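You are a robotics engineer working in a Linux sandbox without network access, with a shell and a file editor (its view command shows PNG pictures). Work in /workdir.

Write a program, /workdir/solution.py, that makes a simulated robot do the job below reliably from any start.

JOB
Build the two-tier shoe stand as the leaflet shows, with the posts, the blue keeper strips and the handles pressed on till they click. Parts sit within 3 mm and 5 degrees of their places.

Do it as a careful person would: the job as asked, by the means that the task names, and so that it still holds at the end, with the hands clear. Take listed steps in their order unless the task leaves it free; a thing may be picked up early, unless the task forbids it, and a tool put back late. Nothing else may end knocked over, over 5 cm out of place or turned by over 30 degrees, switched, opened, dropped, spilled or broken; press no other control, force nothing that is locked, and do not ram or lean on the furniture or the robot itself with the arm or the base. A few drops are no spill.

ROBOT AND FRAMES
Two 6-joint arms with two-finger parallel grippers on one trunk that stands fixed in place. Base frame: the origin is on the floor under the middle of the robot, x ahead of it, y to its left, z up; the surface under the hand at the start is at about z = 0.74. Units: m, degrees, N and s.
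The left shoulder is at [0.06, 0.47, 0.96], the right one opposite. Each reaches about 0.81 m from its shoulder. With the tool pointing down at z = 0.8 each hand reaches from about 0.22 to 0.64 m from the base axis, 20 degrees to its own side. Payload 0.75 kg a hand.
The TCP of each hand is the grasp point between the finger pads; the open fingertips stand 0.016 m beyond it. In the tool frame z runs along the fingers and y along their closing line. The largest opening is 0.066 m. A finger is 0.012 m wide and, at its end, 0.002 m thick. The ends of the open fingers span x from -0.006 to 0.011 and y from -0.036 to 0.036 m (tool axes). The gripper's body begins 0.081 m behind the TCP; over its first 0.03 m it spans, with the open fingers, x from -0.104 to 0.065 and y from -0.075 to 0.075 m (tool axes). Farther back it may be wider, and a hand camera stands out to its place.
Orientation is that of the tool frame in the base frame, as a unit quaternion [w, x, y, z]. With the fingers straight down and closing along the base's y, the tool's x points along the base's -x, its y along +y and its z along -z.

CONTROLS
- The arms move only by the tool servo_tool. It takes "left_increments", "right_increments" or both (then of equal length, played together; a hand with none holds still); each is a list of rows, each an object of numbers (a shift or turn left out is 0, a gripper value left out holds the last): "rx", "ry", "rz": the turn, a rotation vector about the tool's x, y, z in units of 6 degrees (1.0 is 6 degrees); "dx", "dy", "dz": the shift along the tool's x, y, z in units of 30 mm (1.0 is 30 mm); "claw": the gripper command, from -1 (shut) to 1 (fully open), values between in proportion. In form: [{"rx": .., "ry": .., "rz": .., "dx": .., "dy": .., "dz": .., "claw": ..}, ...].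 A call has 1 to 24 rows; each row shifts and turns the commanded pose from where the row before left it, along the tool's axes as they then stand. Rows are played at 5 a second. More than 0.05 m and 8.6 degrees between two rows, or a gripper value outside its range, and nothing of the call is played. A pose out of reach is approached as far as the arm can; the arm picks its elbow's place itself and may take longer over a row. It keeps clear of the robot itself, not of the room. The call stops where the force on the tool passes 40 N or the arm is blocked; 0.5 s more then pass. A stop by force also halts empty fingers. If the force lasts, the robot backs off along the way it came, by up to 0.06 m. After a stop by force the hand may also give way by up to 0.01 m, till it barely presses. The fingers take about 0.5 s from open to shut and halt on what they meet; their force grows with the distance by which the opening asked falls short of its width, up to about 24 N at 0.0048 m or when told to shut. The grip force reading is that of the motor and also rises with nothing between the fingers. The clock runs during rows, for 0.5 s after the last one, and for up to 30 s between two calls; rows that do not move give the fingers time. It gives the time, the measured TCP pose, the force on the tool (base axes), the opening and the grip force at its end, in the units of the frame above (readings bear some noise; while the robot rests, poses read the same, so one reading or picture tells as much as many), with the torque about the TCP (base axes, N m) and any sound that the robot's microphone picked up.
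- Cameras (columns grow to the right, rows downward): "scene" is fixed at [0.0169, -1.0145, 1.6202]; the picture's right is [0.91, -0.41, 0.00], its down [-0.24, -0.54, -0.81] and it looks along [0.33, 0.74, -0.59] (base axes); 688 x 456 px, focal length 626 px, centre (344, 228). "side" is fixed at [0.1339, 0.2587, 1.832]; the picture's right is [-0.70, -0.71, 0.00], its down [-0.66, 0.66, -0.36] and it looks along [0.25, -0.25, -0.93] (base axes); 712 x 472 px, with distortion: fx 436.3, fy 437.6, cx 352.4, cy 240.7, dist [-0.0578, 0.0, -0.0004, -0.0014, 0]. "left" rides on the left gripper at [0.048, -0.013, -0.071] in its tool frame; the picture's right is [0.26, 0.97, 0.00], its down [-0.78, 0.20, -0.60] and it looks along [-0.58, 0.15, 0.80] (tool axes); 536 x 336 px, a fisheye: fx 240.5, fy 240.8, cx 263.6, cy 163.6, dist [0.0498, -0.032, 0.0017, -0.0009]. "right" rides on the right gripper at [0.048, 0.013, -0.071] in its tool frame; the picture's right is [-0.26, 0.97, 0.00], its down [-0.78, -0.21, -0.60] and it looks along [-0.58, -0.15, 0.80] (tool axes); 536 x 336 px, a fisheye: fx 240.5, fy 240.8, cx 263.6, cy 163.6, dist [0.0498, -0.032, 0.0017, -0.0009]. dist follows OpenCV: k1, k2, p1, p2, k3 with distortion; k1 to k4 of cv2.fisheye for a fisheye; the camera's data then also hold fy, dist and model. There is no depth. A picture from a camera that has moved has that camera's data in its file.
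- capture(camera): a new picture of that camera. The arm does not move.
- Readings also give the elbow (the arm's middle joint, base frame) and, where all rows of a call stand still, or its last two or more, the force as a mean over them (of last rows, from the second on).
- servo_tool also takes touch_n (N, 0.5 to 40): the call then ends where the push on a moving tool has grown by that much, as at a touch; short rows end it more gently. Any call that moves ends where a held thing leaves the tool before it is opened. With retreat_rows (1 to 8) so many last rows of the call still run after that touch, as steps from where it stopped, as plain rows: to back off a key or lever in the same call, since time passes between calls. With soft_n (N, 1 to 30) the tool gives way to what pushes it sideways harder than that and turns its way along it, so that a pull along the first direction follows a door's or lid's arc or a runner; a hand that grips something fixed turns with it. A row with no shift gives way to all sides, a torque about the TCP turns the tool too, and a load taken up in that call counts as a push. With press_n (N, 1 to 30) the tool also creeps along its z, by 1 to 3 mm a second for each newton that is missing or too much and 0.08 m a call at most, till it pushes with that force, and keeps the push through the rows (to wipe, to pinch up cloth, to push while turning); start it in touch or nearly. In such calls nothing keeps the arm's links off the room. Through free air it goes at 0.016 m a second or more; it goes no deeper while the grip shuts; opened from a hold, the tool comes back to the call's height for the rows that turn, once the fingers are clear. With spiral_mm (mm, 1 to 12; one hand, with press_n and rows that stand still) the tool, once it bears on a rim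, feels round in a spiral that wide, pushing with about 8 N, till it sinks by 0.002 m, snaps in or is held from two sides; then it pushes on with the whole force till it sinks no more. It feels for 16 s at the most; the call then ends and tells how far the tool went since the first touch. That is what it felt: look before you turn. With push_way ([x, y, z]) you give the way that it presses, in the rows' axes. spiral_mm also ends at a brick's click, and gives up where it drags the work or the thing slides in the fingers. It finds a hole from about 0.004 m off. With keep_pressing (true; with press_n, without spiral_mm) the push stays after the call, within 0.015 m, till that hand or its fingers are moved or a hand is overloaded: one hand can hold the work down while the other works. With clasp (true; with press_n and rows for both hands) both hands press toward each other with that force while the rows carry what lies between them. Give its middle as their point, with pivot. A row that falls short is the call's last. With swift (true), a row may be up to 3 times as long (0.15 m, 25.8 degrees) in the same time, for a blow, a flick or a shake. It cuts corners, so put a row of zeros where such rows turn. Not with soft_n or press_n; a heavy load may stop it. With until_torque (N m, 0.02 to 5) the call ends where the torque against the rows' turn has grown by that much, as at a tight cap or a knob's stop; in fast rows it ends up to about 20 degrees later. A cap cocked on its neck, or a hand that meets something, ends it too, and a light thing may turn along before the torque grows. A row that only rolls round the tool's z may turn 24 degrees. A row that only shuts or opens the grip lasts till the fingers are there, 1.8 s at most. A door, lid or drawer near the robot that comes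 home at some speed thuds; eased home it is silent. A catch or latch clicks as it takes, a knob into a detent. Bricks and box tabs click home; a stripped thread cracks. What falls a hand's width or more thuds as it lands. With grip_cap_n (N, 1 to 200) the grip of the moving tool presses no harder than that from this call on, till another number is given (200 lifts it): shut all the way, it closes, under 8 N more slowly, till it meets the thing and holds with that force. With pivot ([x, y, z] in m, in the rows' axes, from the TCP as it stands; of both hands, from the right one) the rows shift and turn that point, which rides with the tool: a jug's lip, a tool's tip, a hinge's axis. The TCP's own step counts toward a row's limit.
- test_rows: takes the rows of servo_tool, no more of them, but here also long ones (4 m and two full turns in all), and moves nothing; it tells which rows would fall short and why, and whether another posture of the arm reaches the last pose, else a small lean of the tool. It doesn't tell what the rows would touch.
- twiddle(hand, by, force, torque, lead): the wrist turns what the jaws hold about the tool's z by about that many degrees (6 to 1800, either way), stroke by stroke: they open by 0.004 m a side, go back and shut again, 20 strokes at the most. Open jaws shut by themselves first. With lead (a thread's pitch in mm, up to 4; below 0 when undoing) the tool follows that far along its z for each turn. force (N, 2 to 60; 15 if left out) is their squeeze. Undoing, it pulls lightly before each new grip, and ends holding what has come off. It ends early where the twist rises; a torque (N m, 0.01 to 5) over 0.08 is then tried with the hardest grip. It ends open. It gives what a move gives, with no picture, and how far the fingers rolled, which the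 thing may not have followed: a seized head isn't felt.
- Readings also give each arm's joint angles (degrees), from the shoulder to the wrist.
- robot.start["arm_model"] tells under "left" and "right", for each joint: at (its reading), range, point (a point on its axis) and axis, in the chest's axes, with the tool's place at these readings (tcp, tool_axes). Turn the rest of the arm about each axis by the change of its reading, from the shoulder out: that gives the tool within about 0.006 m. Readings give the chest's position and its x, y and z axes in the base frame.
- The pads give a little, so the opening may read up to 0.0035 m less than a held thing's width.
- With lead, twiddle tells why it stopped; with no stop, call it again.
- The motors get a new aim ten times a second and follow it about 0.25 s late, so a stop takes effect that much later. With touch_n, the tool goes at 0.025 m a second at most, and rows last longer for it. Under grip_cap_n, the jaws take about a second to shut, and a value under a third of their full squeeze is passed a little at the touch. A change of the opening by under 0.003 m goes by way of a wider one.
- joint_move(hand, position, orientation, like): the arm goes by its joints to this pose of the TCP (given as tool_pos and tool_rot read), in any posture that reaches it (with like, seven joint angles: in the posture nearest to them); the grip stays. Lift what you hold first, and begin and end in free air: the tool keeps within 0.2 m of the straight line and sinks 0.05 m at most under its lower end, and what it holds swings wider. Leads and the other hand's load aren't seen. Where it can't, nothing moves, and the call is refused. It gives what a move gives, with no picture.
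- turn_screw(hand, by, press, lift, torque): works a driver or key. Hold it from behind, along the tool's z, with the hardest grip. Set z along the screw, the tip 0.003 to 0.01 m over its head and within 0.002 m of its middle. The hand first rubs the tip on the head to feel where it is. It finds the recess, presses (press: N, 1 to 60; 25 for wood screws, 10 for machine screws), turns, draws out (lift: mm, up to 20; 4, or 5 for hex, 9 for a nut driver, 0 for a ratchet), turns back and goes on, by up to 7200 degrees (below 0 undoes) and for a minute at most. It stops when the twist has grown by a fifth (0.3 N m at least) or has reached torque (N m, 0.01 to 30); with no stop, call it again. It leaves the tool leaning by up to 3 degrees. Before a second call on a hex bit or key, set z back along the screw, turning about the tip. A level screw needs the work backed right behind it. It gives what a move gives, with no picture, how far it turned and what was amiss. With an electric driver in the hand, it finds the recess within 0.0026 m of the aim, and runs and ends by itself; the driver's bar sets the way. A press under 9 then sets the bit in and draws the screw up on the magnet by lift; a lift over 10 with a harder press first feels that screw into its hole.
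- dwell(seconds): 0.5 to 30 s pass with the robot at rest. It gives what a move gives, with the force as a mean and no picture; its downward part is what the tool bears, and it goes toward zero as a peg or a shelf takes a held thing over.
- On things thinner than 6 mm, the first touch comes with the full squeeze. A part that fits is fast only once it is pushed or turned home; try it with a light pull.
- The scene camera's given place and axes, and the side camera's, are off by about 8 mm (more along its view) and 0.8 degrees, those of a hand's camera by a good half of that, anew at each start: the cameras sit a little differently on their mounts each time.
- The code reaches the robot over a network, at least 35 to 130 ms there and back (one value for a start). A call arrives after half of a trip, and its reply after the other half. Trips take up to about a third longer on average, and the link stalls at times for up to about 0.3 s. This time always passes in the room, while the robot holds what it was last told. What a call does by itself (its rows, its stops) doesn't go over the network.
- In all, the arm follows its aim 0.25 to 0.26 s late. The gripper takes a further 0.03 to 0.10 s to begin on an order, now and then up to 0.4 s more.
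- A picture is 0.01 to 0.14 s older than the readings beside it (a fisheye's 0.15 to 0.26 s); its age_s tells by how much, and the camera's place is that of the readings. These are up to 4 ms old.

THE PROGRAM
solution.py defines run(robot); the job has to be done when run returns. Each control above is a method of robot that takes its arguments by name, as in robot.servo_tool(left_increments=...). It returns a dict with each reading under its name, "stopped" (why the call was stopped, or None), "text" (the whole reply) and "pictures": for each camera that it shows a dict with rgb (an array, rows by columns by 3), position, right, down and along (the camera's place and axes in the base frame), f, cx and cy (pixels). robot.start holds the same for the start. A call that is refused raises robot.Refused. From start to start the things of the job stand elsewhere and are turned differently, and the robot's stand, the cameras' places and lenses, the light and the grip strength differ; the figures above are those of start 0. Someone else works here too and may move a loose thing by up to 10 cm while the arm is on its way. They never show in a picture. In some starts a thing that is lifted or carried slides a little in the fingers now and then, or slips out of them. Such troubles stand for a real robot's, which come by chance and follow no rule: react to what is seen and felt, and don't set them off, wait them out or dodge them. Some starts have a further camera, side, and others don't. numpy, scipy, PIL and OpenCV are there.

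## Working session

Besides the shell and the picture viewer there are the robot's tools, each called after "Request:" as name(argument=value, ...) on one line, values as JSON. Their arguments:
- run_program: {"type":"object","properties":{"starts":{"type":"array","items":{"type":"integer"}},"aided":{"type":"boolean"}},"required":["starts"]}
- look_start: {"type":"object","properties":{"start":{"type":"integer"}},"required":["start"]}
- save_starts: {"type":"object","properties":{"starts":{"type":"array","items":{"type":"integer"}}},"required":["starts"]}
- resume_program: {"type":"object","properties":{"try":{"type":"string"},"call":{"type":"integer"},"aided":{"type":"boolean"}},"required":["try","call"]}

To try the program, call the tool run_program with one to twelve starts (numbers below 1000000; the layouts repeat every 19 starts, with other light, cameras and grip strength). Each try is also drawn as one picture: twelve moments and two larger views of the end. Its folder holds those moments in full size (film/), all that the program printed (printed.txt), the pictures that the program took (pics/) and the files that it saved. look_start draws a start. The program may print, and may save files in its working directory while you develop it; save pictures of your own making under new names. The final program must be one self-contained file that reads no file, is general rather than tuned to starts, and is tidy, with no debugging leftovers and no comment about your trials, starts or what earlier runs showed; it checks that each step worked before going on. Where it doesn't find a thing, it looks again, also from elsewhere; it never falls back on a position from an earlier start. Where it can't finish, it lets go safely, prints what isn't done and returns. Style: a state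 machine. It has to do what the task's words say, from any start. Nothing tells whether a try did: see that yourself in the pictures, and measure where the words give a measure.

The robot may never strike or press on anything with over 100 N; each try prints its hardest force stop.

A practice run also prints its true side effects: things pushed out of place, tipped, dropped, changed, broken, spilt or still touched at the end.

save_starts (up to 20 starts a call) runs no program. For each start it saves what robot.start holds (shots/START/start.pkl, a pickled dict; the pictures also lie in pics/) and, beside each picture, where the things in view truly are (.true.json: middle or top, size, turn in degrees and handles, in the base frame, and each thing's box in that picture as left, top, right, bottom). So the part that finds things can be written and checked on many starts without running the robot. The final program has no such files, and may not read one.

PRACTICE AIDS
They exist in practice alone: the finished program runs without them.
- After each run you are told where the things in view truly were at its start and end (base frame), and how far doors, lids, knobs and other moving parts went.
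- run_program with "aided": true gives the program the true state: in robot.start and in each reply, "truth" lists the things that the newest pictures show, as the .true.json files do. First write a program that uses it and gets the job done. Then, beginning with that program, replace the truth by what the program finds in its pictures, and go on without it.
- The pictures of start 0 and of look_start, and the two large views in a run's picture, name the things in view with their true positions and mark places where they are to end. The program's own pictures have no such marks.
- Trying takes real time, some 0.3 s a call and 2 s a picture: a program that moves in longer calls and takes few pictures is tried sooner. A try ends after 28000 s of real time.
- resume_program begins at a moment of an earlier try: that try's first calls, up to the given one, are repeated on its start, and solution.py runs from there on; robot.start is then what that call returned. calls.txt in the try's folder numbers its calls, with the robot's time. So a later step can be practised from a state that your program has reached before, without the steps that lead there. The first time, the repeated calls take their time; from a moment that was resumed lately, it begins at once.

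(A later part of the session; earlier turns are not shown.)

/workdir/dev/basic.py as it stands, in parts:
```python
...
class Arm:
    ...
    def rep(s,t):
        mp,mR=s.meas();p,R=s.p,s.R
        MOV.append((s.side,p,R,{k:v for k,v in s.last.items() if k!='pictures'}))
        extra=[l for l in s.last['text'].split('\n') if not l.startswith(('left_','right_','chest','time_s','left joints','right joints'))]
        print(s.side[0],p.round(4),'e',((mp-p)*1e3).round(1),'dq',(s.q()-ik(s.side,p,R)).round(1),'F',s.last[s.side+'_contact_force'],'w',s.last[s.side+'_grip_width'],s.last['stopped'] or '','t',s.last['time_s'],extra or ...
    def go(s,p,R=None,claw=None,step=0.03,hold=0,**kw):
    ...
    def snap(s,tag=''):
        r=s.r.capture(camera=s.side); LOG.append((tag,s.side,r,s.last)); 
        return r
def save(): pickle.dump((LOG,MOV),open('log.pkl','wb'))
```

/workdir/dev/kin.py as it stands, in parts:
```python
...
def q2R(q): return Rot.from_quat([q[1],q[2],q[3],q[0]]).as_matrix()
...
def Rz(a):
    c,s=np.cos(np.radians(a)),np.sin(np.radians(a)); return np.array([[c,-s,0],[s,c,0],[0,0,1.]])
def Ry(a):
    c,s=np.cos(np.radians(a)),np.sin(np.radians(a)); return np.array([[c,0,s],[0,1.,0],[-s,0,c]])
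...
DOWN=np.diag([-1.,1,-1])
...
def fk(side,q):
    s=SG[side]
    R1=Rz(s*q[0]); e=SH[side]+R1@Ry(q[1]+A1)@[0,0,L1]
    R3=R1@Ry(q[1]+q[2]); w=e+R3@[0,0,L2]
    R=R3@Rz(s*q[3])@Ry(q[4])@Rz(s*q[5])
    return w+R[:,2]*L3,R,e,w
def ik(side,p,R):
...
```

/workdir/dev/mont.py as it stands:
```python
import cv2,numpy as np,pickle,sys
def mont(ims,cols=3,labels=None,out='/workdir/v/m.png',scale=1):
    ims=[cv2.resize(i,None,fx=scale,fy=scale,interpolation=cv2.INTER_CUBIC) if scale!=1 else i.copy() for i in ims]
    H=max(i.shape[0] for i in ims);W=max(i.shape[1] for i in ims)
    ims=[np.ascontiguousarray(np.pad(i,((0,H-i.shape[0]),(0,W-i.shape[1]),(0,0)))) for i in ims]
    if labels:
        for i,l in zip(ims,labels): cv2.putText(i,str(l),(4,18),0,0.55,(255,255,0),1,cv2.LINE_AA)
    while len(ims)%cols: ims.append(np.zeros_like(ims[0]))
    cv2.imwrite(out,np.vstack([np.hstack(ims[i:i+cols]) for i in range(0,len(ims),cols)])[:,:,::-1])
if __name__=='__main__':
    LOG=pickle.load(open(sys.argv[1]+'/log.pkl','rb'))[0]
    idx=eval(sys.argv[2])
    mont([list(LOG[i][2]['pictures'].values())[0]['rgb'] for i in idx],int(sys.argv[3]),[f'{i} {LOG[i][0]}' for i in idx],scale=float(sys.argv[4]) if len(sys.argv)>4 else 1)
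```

View /workdir/v/m.png

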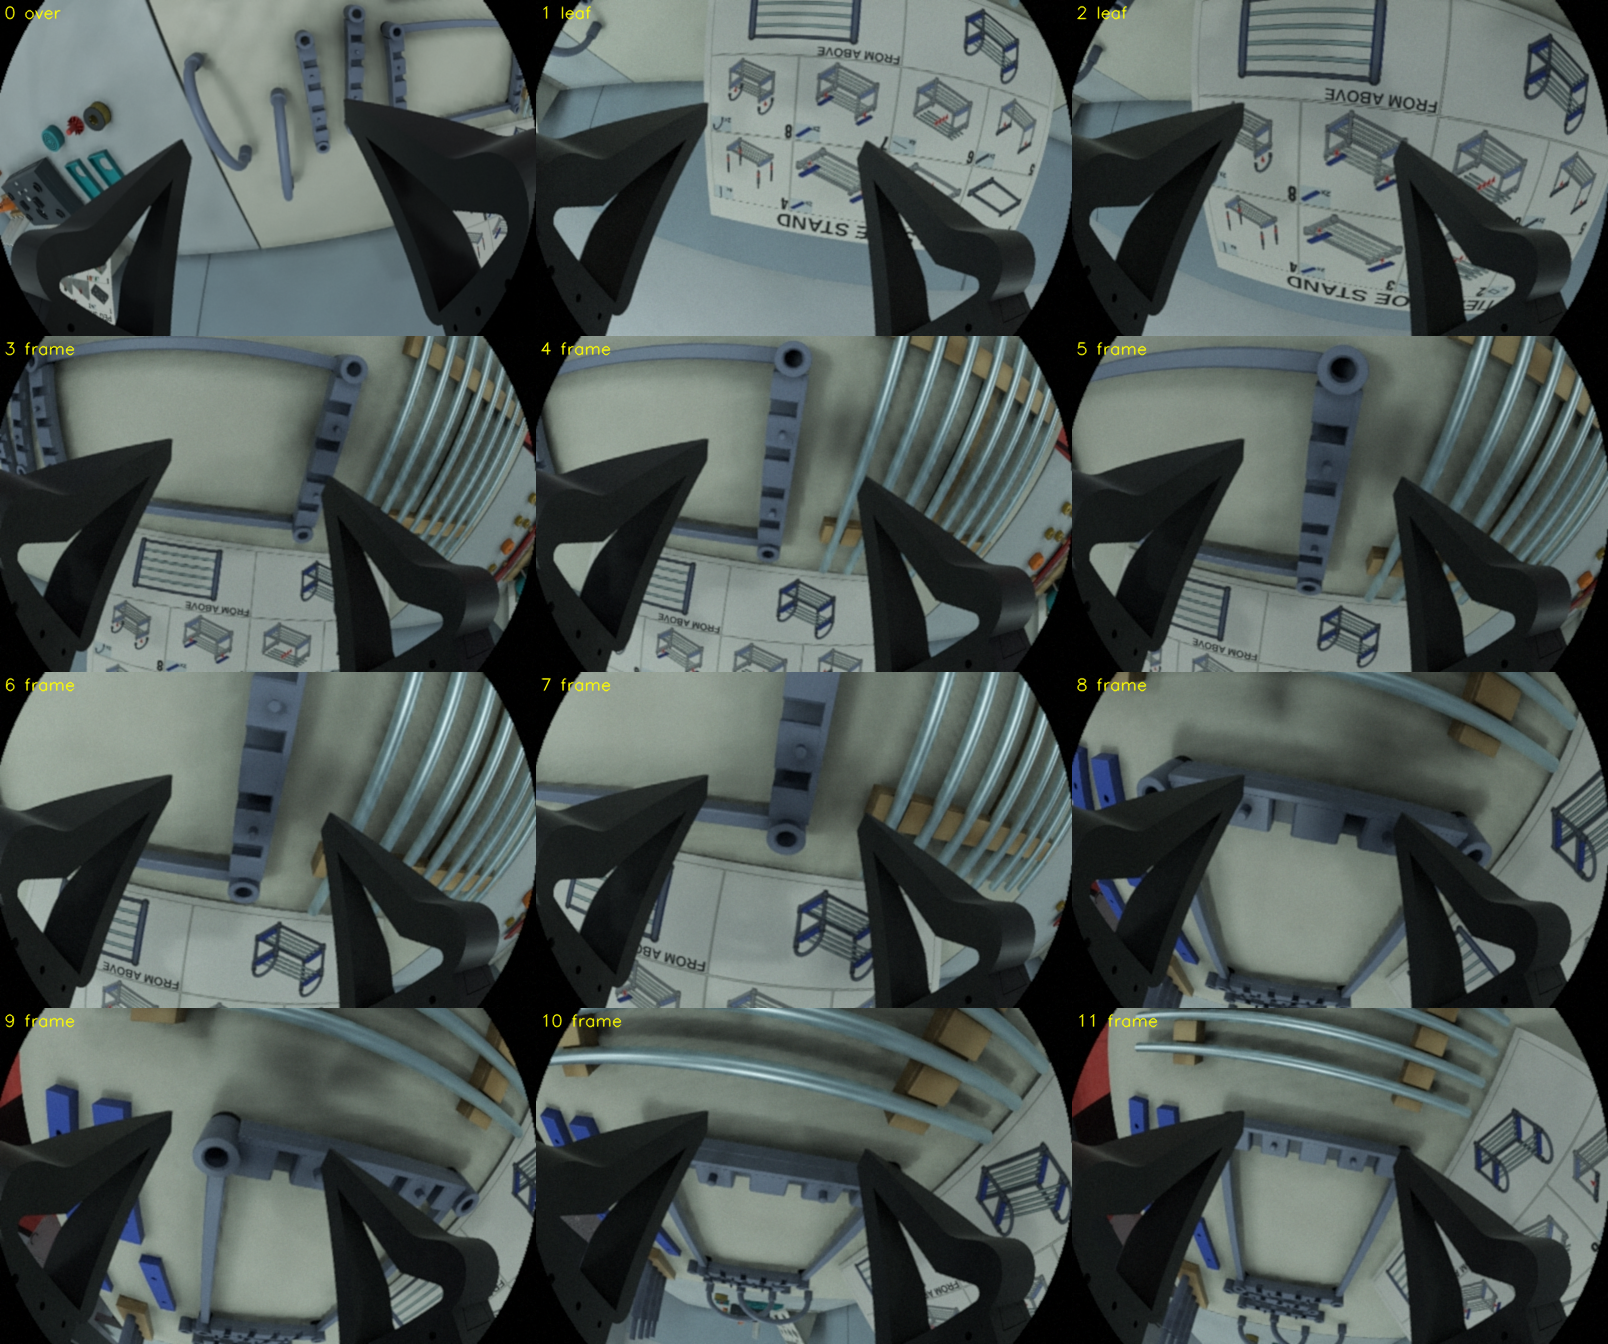

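```bash
cd /workdir; python3 dev/mont.py runs/003_start0 "[13,14,15,16,17,20,21,22,23,25,26,27,29,30,31]" 3; python3 -c "
import pickle,cv2,numpy as np
L=pickle.load(open('runs/003_start0/log.pkl','rb'))[0]
a=L[1][2]['pictures']['left']['rgb'][::-1,::-1,::-1][80:,10:380]
b=L[2][2]['pictures']['left']['rgb'][::-1,::-1,::-1][180:,10:380]
cv2.imwrite('v/a.png',cv2.resize(np.vstack([a,b]),None,fx=3,fy=3,interpolation=cv2.INTER_CUBIC))"
```

```text
(no output)
```

View /workdir/v/m.png

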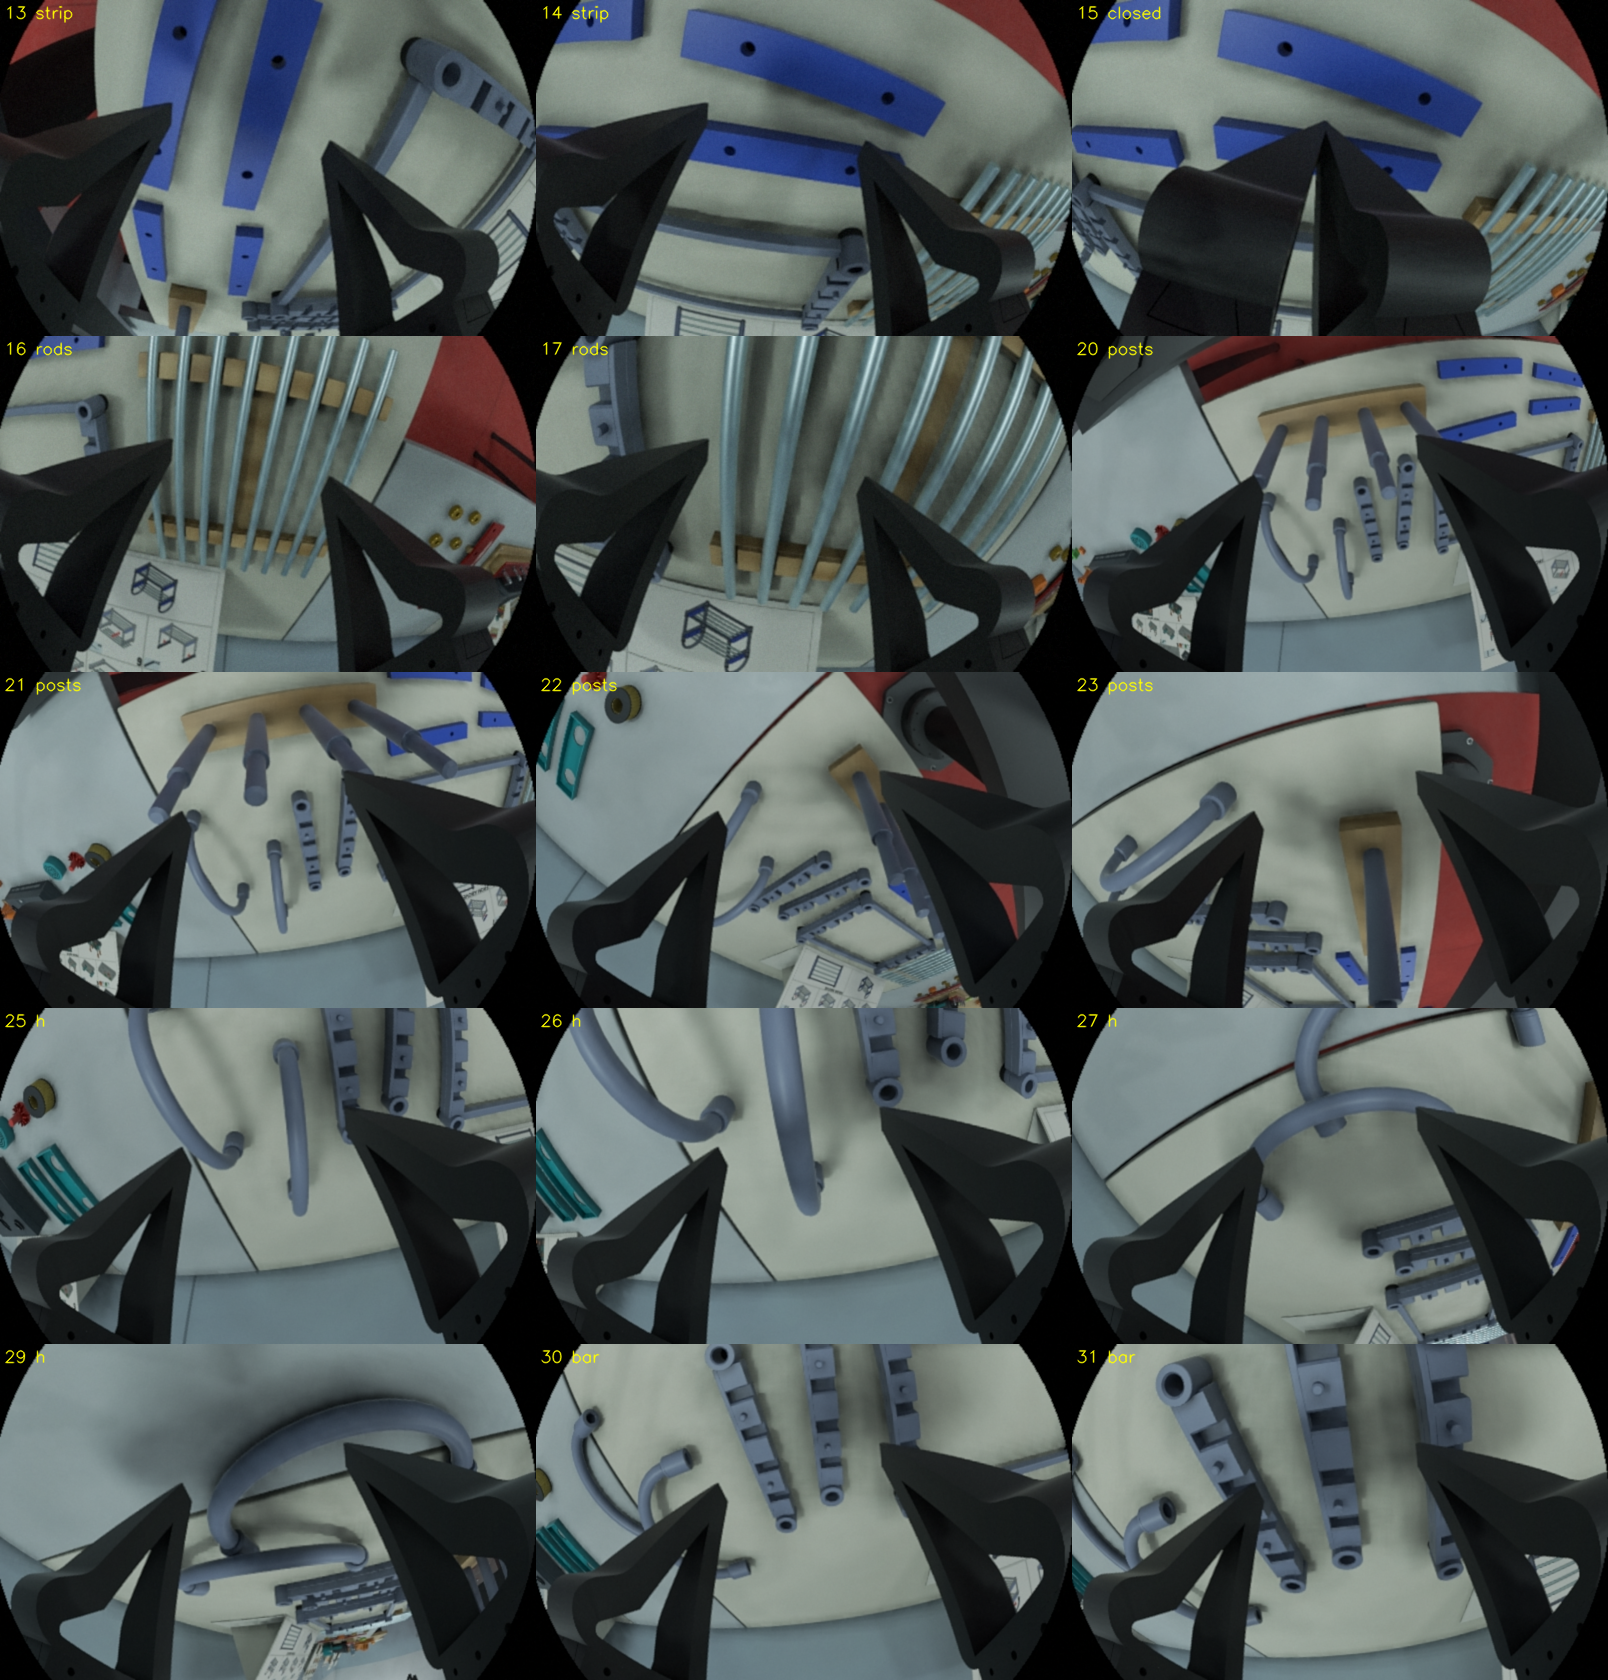

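View /workdir/v/a.png

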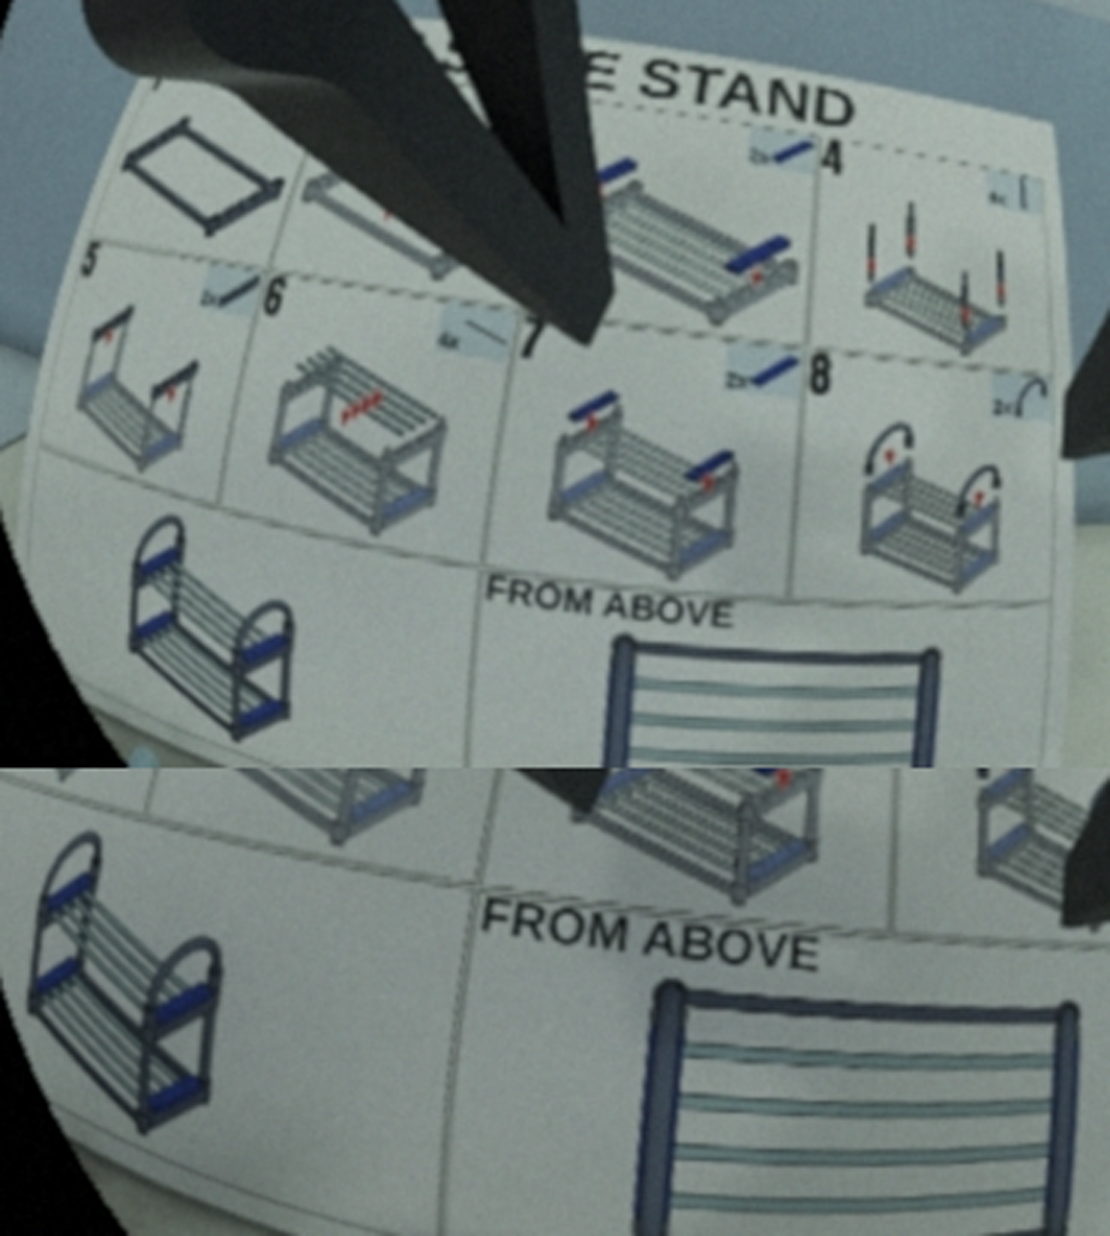

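```bash
cd /workdir; cat > /tmp/z.py <<'EOF'
import pickle,cv2,numpy as np,sys
sys.path.insert(0,'dev')
from mont import mont
L=pickle.load(open('runs/003_start0/log.pkl','rb'))[0]
def c(i,x,y,w=150,h=150):
    a=list(L[i][2]['pictures'].values())[0]['rgb'][y:y+h,x:x+w]
    return np.clip(a.astype(float)*1.8,0,255).astype(np.uint8)
mont([c(6,190,0),c(5,190,0),c(8,170,90),c(9,110,90),c(13,385,20),c(31,180,0),c(31,70,0),c(29,170,180),c(23,10,90,170,150)],3,scale=3.3)
EOF
python3 /tmp/z.py
```

```text
(no output)
```

View /workdir/v/m.png

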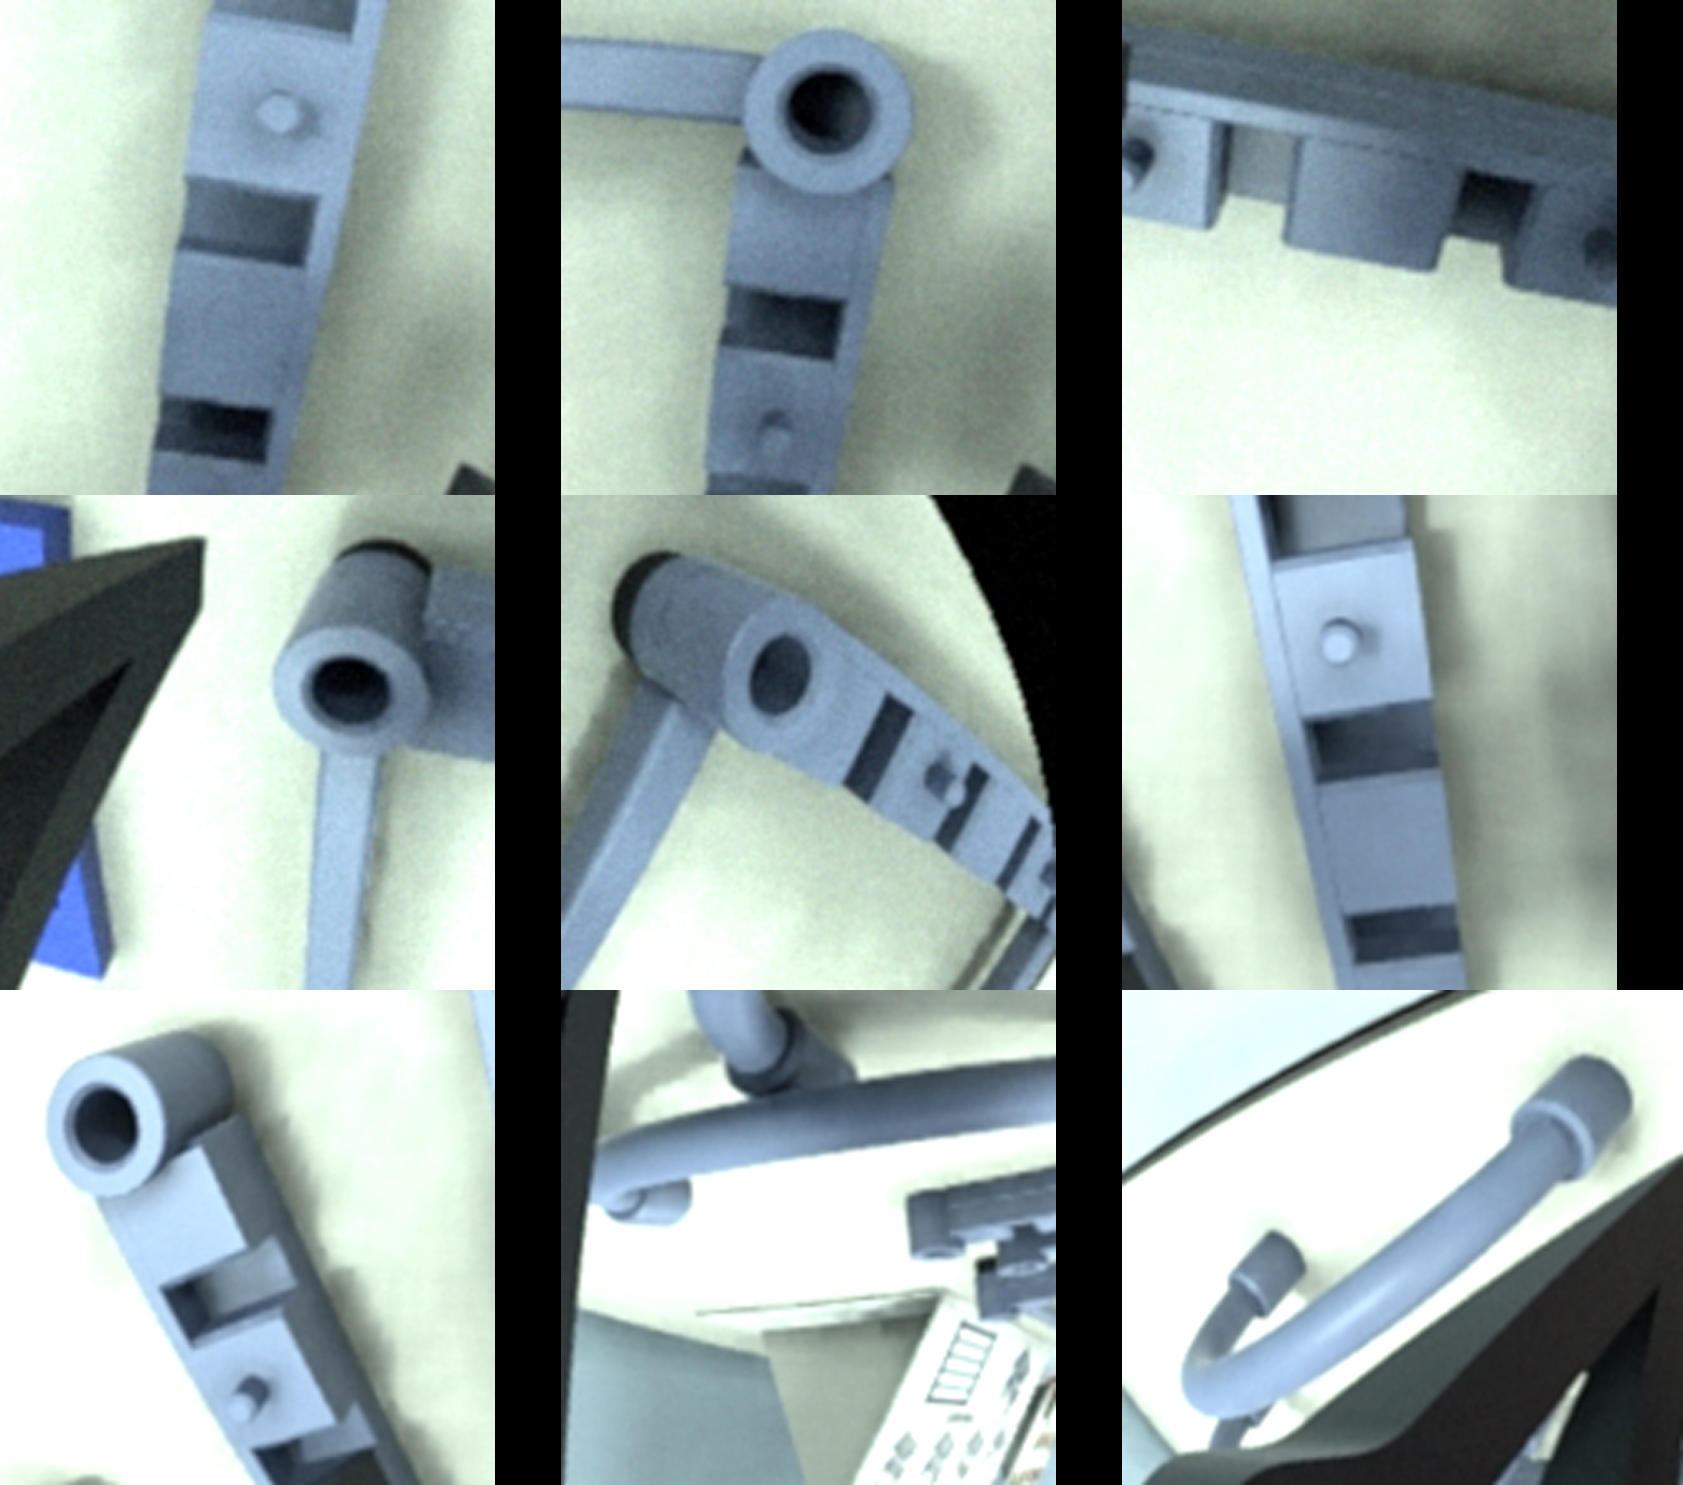

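```bash
cd /workdir; cat dev/kin.py dev/basic.py > solution.py; cat >> solution.py <<'EOF'
import io,contextlib
def O(yaw=0,tilt=0,roll=0): return Rz(yaw)@Ry(-tilt)@DOWN@Rz(roll)
def run(robot):
    t0=time.time()
    with contextlib.redirect_stdout(io.StringIO()) as f: main(robot)
    open('out.txt','w').write(f.getvalue()); print('real',t0,time.time()-t0)
def main(robot):
    L=Arm(robot,'left');R=Arm(robot,'right')
    def v(A,p,o,tag='',**k):
        if A.go(p,o,hold=2,**k): A.snap(tag)
    fc=np.array(robot.start['truth'][0]['centre'])
    R.go([0.3,-0.4,1.08],O())
    L.go([0.48,0.25,0.90],O(-20,20))
    q=ik('left',L.p,L.R)
    for d,n in ((0.25,14),(-0.25,18),(0.25,18)):
        for k in range(n):
            q=q+d; p,Rm,_,_=fk('left',q); L.go(p,Rm)
            if k%3==2: L.snap('step')
        for w in (2,6):
            L.last=robot.dwell(seconds=w); L.rep(0)
    for A,s in ((L,1),(R,-1)):
        for (x,y,z,yaw,tilt,roll) in [(0.36,0.36,1.05,0,0,0),(0.25,0.3,1.05,0,-10,0),(0.30,0.10,1.05,0,0,0),(0.45,0.3,1.05,-70,0,0),(0.50,0.22,1.02,-90,15,0),(0.45,0.15,1.03,-40,25,-60),(0.50,0.12,1.05,-40,35,-120),(0.52,0.10,1.05,-40,45,-160),(0.42,0.05,1.05,-50,40,-160),(0.50,0.35,1.05,-15,40,-160)]:
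            v(A,[x,s*y,z],O(s*yaw,tilt,s*roll),'cal')
        A.go([0.35,s*0.4,1.08],O(0,20,-s*80)); A.go([0.3,s*0.4,1.08],O())
    save()
EOF
```

```text
(no output)
```

Request:
run_program(starts=[0,1,10,13], aided=true)

```text
start 0: the program ran to its end; ended at 141 s after 118 calls; force stops 0; side effects: none; picture: runs/004_start0/film.png
truly, at the start (base frame, m): stand base frame middle [0.525, 0.042, 0.759], turned -87.0 degrees; steel rod middle [0.473, 0.483, 0.757], turned 2.0 degrees; steel rod middle [0.474, 0.452, 0.757], turned 2.0 degrees; steel rod middle [0.475, 0.421, 0.757], turned 2.0 degrees; steel rod middle [0.476, 0.39, 0.757], turned 2.0 degrees; steel rod middle [0.477, 0.359, 0.757], turned 2.0 degrees; steel rod middle [0.479, 0.328, 0.757], turned 2.0 degrees; steel rod middle [0.48, 0.297, 0.757], turned 2.0 degrees; steel rod middle [0.481, 0.266, 0.757], turned 2.0 degrees; notched side bar middle [0.504, -0.18, 0.754], turned -96.0 degrees; notched side bar middle [0.53, -0.245, 0.754], turned -90.0 degrees; corner post middle [0.322, -0.164, 0.838], turned 87.0 degrees; corner post middle [0.319, -0.219, 0.838], turned 87.0 degrees; corner post middle [0.316, -0.273, 0.838], turned 87.0 degrees; corner post middle [0.313, -0.328, 0.838], turned 87.0 degrees; arched handle middle [0.608, -0.31, 0.789], turned -97.0 degrees
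truly, at the end (base frame, m): stand base frame middle [0.525, 0.042, 0.759], turned -87.0 degrees; steel rod middle [0.473, 0.483, 0.757], turned 2.0 degrees; steel rod middle [0.474, 0.452, 0.757], turned 2.0 degrees; steel rod middle [0.475, 0.421, 0.757], turned 2.0 degrees; steel rod middle [0.476, 0.39, 0.757], turned 2.0 degrees; steel rod middle [0.477, 0.359, 0.757], turned 2.0 degrees; steel rod middle [0.479, 0.328, 0.757], turned 2.0 degrees; steel rod middle [0.48, 0.297, 0.757], turned 2.0 degrees; steel rod middle [0.481, 0.266, 0.757], turned 2.0 degrees; notched side bar middle [0.504, -0.18, 0.754], turned -96.0 degrees; notched side bar middle [0.53, -0.245, 0.754], turned -90.0 degrees; corner post middle [0.322, -0.164, 0.838], turned 87.0 degrees; corner post middle [0.319, -0.219, 0.838], turned 87.0 degrees; corner post middle [0.316, -0.273, 0.838], turned 87.0 degrees; corner post middle [0.313, -0.328, 0.838], turned 87.0 degrees; arched handle middle [0.608, -0.31, 0.789], turned -97.0 degrees
real 1797996631.9154372 146.1546323299408

start 1: the program ran to its end; ended at 133 s after 118 calls; force stops 0; side effects: none; picture: runs/004_start1/film.png
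truly, at the start (base frame, m): stand base frame middle [0.529, 0.062, 0.759], turned -86.0 degrees; steel rod middle [0.472, 0.498, 0.757], turned 1.0 degrees; steel rod middle [0.473, 0.467, 0.757], turned 1.0 degrees; steel rod middle [0.473, 0.436, 0.757], turned 1.0 degrees; steel rod middle [0.474, 0.405, 0.757], turned 1.0 degrees; steel rod middle [0.474, 0.374, 0.757], turned 1.0 degrees; steel rod middle [0.475, 0.343, 0.757], turned 1.0 degrees; steel rod middle [0.475, 0.312, 0.757], turned 1.0 degrees; steel rod middle [0.476, 0.281, 0.757], turned 1.0 degrees; notched side bar middle [0.557, -0.182, 0.754], turned -78.0 degrees; notched side bar middle [0.517, -0.251, 0.754], turned 95.0 degrees; corner post middle [0.318, -0.207, 0.838], turned 102.0 degrees; corner post middle [0.33, -0.26, 0.838], turned 102.0 degrees; corner post middle [0.342, -0.314, 0.838], turned 102.0 degrees; corner post middle [0.354, -0.368, 0.838], turned 102.0 degrees; arched handle middle [0.537, -0.325, 0.789], turned -89.0 degrees
truly, at the end (base frame, m): stand base frame middle [0.529, 0.062, 0.759], turned -86.0 degrees; steel rod middle [0.472, 0.498, 0.757], turned 1.0 degrees; steel rod middle [0.473, 0.467, 0.757], turned 1.0 degrees; steel rod middle [0.473, 0.436, 0.757], turned 1.0 degrees; steel rod middle [0.474, 0.405, 0.757], turned 1.0 degrees; steel rod middle [0.474, 0.374, 0.757], turned 1.0 degrees; steel rod middle [0.475, 0.343, 0.757], turned 1.0 degrees; steel rod middle [0.475, 0.312, 0.757], turned 1.0 degrees; steel rod middle [0.476, 0.281, 0.757], turned 1.0 degrees; notched side bar middle [0.557, -0.182, 0.754], turned -78.0 degrees; notched side bar middle [0.517, -0.251, 0.754], turned 95.0 degrees; corner post middle [0.318, -0.207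, 0.838], turned 102.0 degrees; corner post middle [0.33, -0.26, 0.838], turned 102.0 degrees; corner post middle [0.342, -0.314, 0.838], turned 102.0 degrees; corner post middle [0.354, -0.368, 0.838], turned 102.0 degrees; arched handle middle [0.537, -0.325, 0.789], turned -89.0 degrees
real 1797996629.9898286 146.29871010780334

start 10: the program ran to its end; ended at 141 s after 118 calls; force stops 0; side effects: none; picture: runs/004_start10/film.png
truly, at the start (base frame, m): stand base frame middle [0.63, 0.104, 0.759], turned -97.0 degrees; steel rod middle [0.53, 0.546, 0.757], turned -1.0 degrees; steel rod middle [0.529, 0.515, 0.757], turned -1.0 degrees; steel rod middle [0.529, 0.484, 0.757], turned -1.0 degrees; steel rod middle [0.529, 0.453, 0.757], turned -1.0 degrees; steel rod middle [0.529, 0.422, 0.757], turned -1.0 degrees; steel rod middle [0.528, 0.391, 0.757], turned -1.0 degrees; steel rod middle [0.528, 0.36, 0.757], turned -1.0 degrees; steel rod middle [0.528, 0.329, 0.757], turned -1.0 degrees; notched side bar middle [0.639, -0.108, 0.754], turned -92.0 degrees; notched side bar middle [0.63, -0.187, 0.754], turned -90.0 degrees; corner post middle [0.431, -0.154, 0.838], turned 78.0 degrees; corner post middle [0.42, -0.208, 0.838], turned 78.0 degrees; corner post middle [0.409, -0.262, 0.838], turned 78.0 degrees; corner post middle [0.397, -0.315, 0.838], turned 78.0 degrees; arched handle middle [0.608, -0.253, 0.789], turned -80.0 degrees
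truly, at the end (base frame, m): stand base frame middle [0.63, 0.104, 0.759], turned -97.0 degrees; steel rod middle [0.53, 0.546, 0.757], turned -1.0 degrees; steel rod middle [0.529, 0.515, 0.757], turned -1.0 degrees; steel rod middle [0.529, 0.484, 0.757], turned -1.0 degrees; steel rod middle [0.529, 0.453, 0.757], turned -1.0 degrees; steel rod middle [0.529, 0.422, 0.757], turned -1.0 degrees; steel rod middle [0.528, 0.391, 0.757], turned -1.0 degrees; steel rod middle [0.528, 0.36, 0.757], turned -1.0 degrees; steel rod middle [0.528, 0.329, 0.757], turned -1.0 degrees; notched side bar middle [0.639, -0.108, 0.754], turned -92.0 degrees; notched side bar middle [0.63, -0.187, 0.754], turned -90.0 degrees; corner post middle [0.431, -0.154, 0.838], turned 78.0 degrees; corner post middle [0.42, -0.208, 0.838], turned 78.0 degrees; corner post middle [0.409, -0.262, 0.838], turned 78.0 degrees; corner post middle [0.397, -0.315, 0.838], turned 78.0 degrees; arched handle middle [0.608, -0.253, 0.789], turned -80.0 degrees
real 1797996630.8601227 147.77927470207214

start 13: the program ran to its end; ended at 135 s after 118 calls; force stops 0; side effects: none; picture: runs/004_start13/film.png
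truly, at the start (base frame, m): stand base frame middle [0.522, -0.067, 0.759], turned -95.0 degrees; steel rod middle [0.449, 0.375, 0.757], turned 4.0 degrees; steel rod middle [0.451, 0.344, 0.757], turned 4.0 degrees; steel rod middle [0.454, 0.314, 0.757], turned 4.0 degrees; steel rod middle [0.456, 0.283, 0.757], turned 4.0 degrees; steel rod middle [0.458, 0.252, 0.757], turned 4.0 degrees; steel rod middle [0.46, 0.221, 0.757], turned 4.0 degrees; steel rod middle [0.462, 0.19, 0.757], turned 4.0 degrees; steel rod middle [0.464, 0.159, 0.757], turned 4.0 degrees; notched side bar middle [0.515, -0.284, 0.754], turned -88.0 degrees; notched side bar middle [0.546, -0.339, 0.754], turned -87.0 degrees; corner post middle [0.33, -0.281, 0.838], turned 81.0 degrees; corner post middle [0.322, -0.336, 0.838], turned 81.0 degrees; corner post middle [0.314, -0.39, 0.838], turned 81.0 degrees; corner post middle [0.305, -0.444, 0.838], turned 81.0 degrees; arched handle middle [0.532, -0.406, 0.789], turned -96.0 degrees
truly, at the end (base frame, m): stand base frame middle [0.522, -0.067, 0.759], turned -95.0 degrees; steel rod middle [0.449, 0.375, 0.757], turned 4.0 degrees; steel rod middle [0.451, 0.344, 0.757], turned 4.0 degrees; steel rod middle [0.454, 0.314, 0.757], turned 4.0 degrees; steel rod middle [0.456, 0.283, 0.757], turned 4.0 degrees; steel rod middle [0.458, 0.252, 0.757], turned 4.0 degrees; steel rod middle [0.46, 0.221, 0.757], turned 4.0 degrees; steel rod middle [0.462, 0.19, 0.757], turned 4.0 degrees; steel rod middle [0.464, 0.159, 0.757], turned 4.0 degrees; notched side bar middle [0.515, -0.284, 0.754], turned -88.0 degrees; notched side bar middle [0.546, -0.339, 0.754], turned -87.0 degrees; corner post middle [0.33, -0.281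, 0.838], turned 81.0 degrees; corner post middle [0.322, -0.336, 0.838], turned 81.0 degrees; corner post middle [0.314, -0.39, 0.838], turned 81.0 degrees; corner post middle [0.305, -0.444, 0.838], turned 81.0 degrees; arched handle middle [0.532, -0.406, 0.789], turned -96.0 degrees
real 1797996630.6576328 144.4958381652832
```

```bash
cd /workdir/dev; python3 -c "import matplotlib" 2>&1; cat > plot.py <<'EOF'
import numpy as np,cv2
COL=[(200,0,0),(0,140,0),(0,0,220),(200,120,0),(160,0,160),(0,150,150),(0,0,0),(120,120,120)]
def plot(series,title='',W=440,H=300,line=True):
    im=np.full((H,W,3),255,np.uint8)
    xs=np.concatenate([s[0] for s in series]);ys=np.concatenate([s[1] for s in series])
    x0,x1,y0,y1=xs.min(),xs.max()+1e-9,ys.min(),ys.max()+1e-9
    f=lambda x,y:(int(45+(x-x0)/(x1-x0)*(W-55)),int(H-20-(y-y0)/(y1-y0)*(H-40)))
    for t in np.linspace(0,1,5):
        y=y0+t*(y1-y0);x=x0+t*(x1-x0)
        cv2.line(im,f(x0,y),f(x1,y),(225,225,225));cv2.putText(im,'%.3g'%y,(1,f(x0,y)[1]+4),0,0.36,(0,0,0),1,cv2.LINE_AA)
        cv2.line(im,f(x,y0),f(x,y1),(225,225,225));cv2.putText(im,'%.3g'%x,(f(x,y0)[0]-18,H-5),0,0.36,(0,0,0),1,cv2.LINE_AA)
    for k,(x,y) in enumerate(series):
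        P=[f(a,b) for a,b in zip(x,y)]
        for i,p in enumerate(P):
            cv2.circle(im,p,2,COL[k%8],-1)
            if i and line: cv2.line(im,P[i-1],p,COL[k%8],1,cv2.LINE_AA)
    cv2.putText(im,title,(50,13),0,0.45,(0,0,0),1,cv2.LINE_AA)
    return im
EOF
cat > /tmp/a.py <<'EOF'
import sys; sys.path.insert(0,'/workdir/dev')
from kin import *; from plot import plot; from mont import mont
import pickle
D=[]
for s in (0,1,10,13):
    LOG,MOV=pickle.load(open(f'/workdir/runs/004_start{s}/log.pkl','rb'))
    M=MOV[1:58]
    qc=np.array([ik('left',m[1],m[2]) for m in M]); qm=np.array([ik('left',m[3]['left_tool_pos'],q2R(m[3]['left_tool_rot'])) for m in M])
    qj=np.array([np.array(m[3]['left_joint angles'])[[0,1,3,4,5,6]] for m in M])
    D.append((qc,(qm+qj)/2)); print((qm-qj).mean(0).round(3),(qm-qj).std(0).round(3))
mont([plot([(qc[:,j]-qc[0,j],qm[:,j]-qc[0,j]) for qc,qm in D],f'J{j}') for j in range(6)]+[plot([(np.arange(len(qc)),qm[:,j]-qc[:,j]) for qc,qm in D],f'err J{j}') for j in range(6)],3)
EOF
python3 /tmp/a.py
```

```text
Traceback (most recent call last):
  File "<string>", line 1, in <module>
    import matplotlib
ModuleNotFoundError: No module named 'matplotlib'
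[ 0.008 -0.034  0.038 -0.03  -0.076  0.076] [0.042 0.034 0.061 0.084 0.073 0.099]
[ 0.001 -0.02   0.028 -0.016 -0.054  0.056] [0.037 0.039 0.051 0.083 0.077 0.099]
[ 0.    -0.005  0.009 -0.004 -0.028  0.062] [0.038 0.044 0.062 0.066 0.079 0.093]
[-0.004 -0.011  0.012 -0.007 -0.04   0.042] [0.038 0.043 0.065 0.07  0.077 0.089]
```

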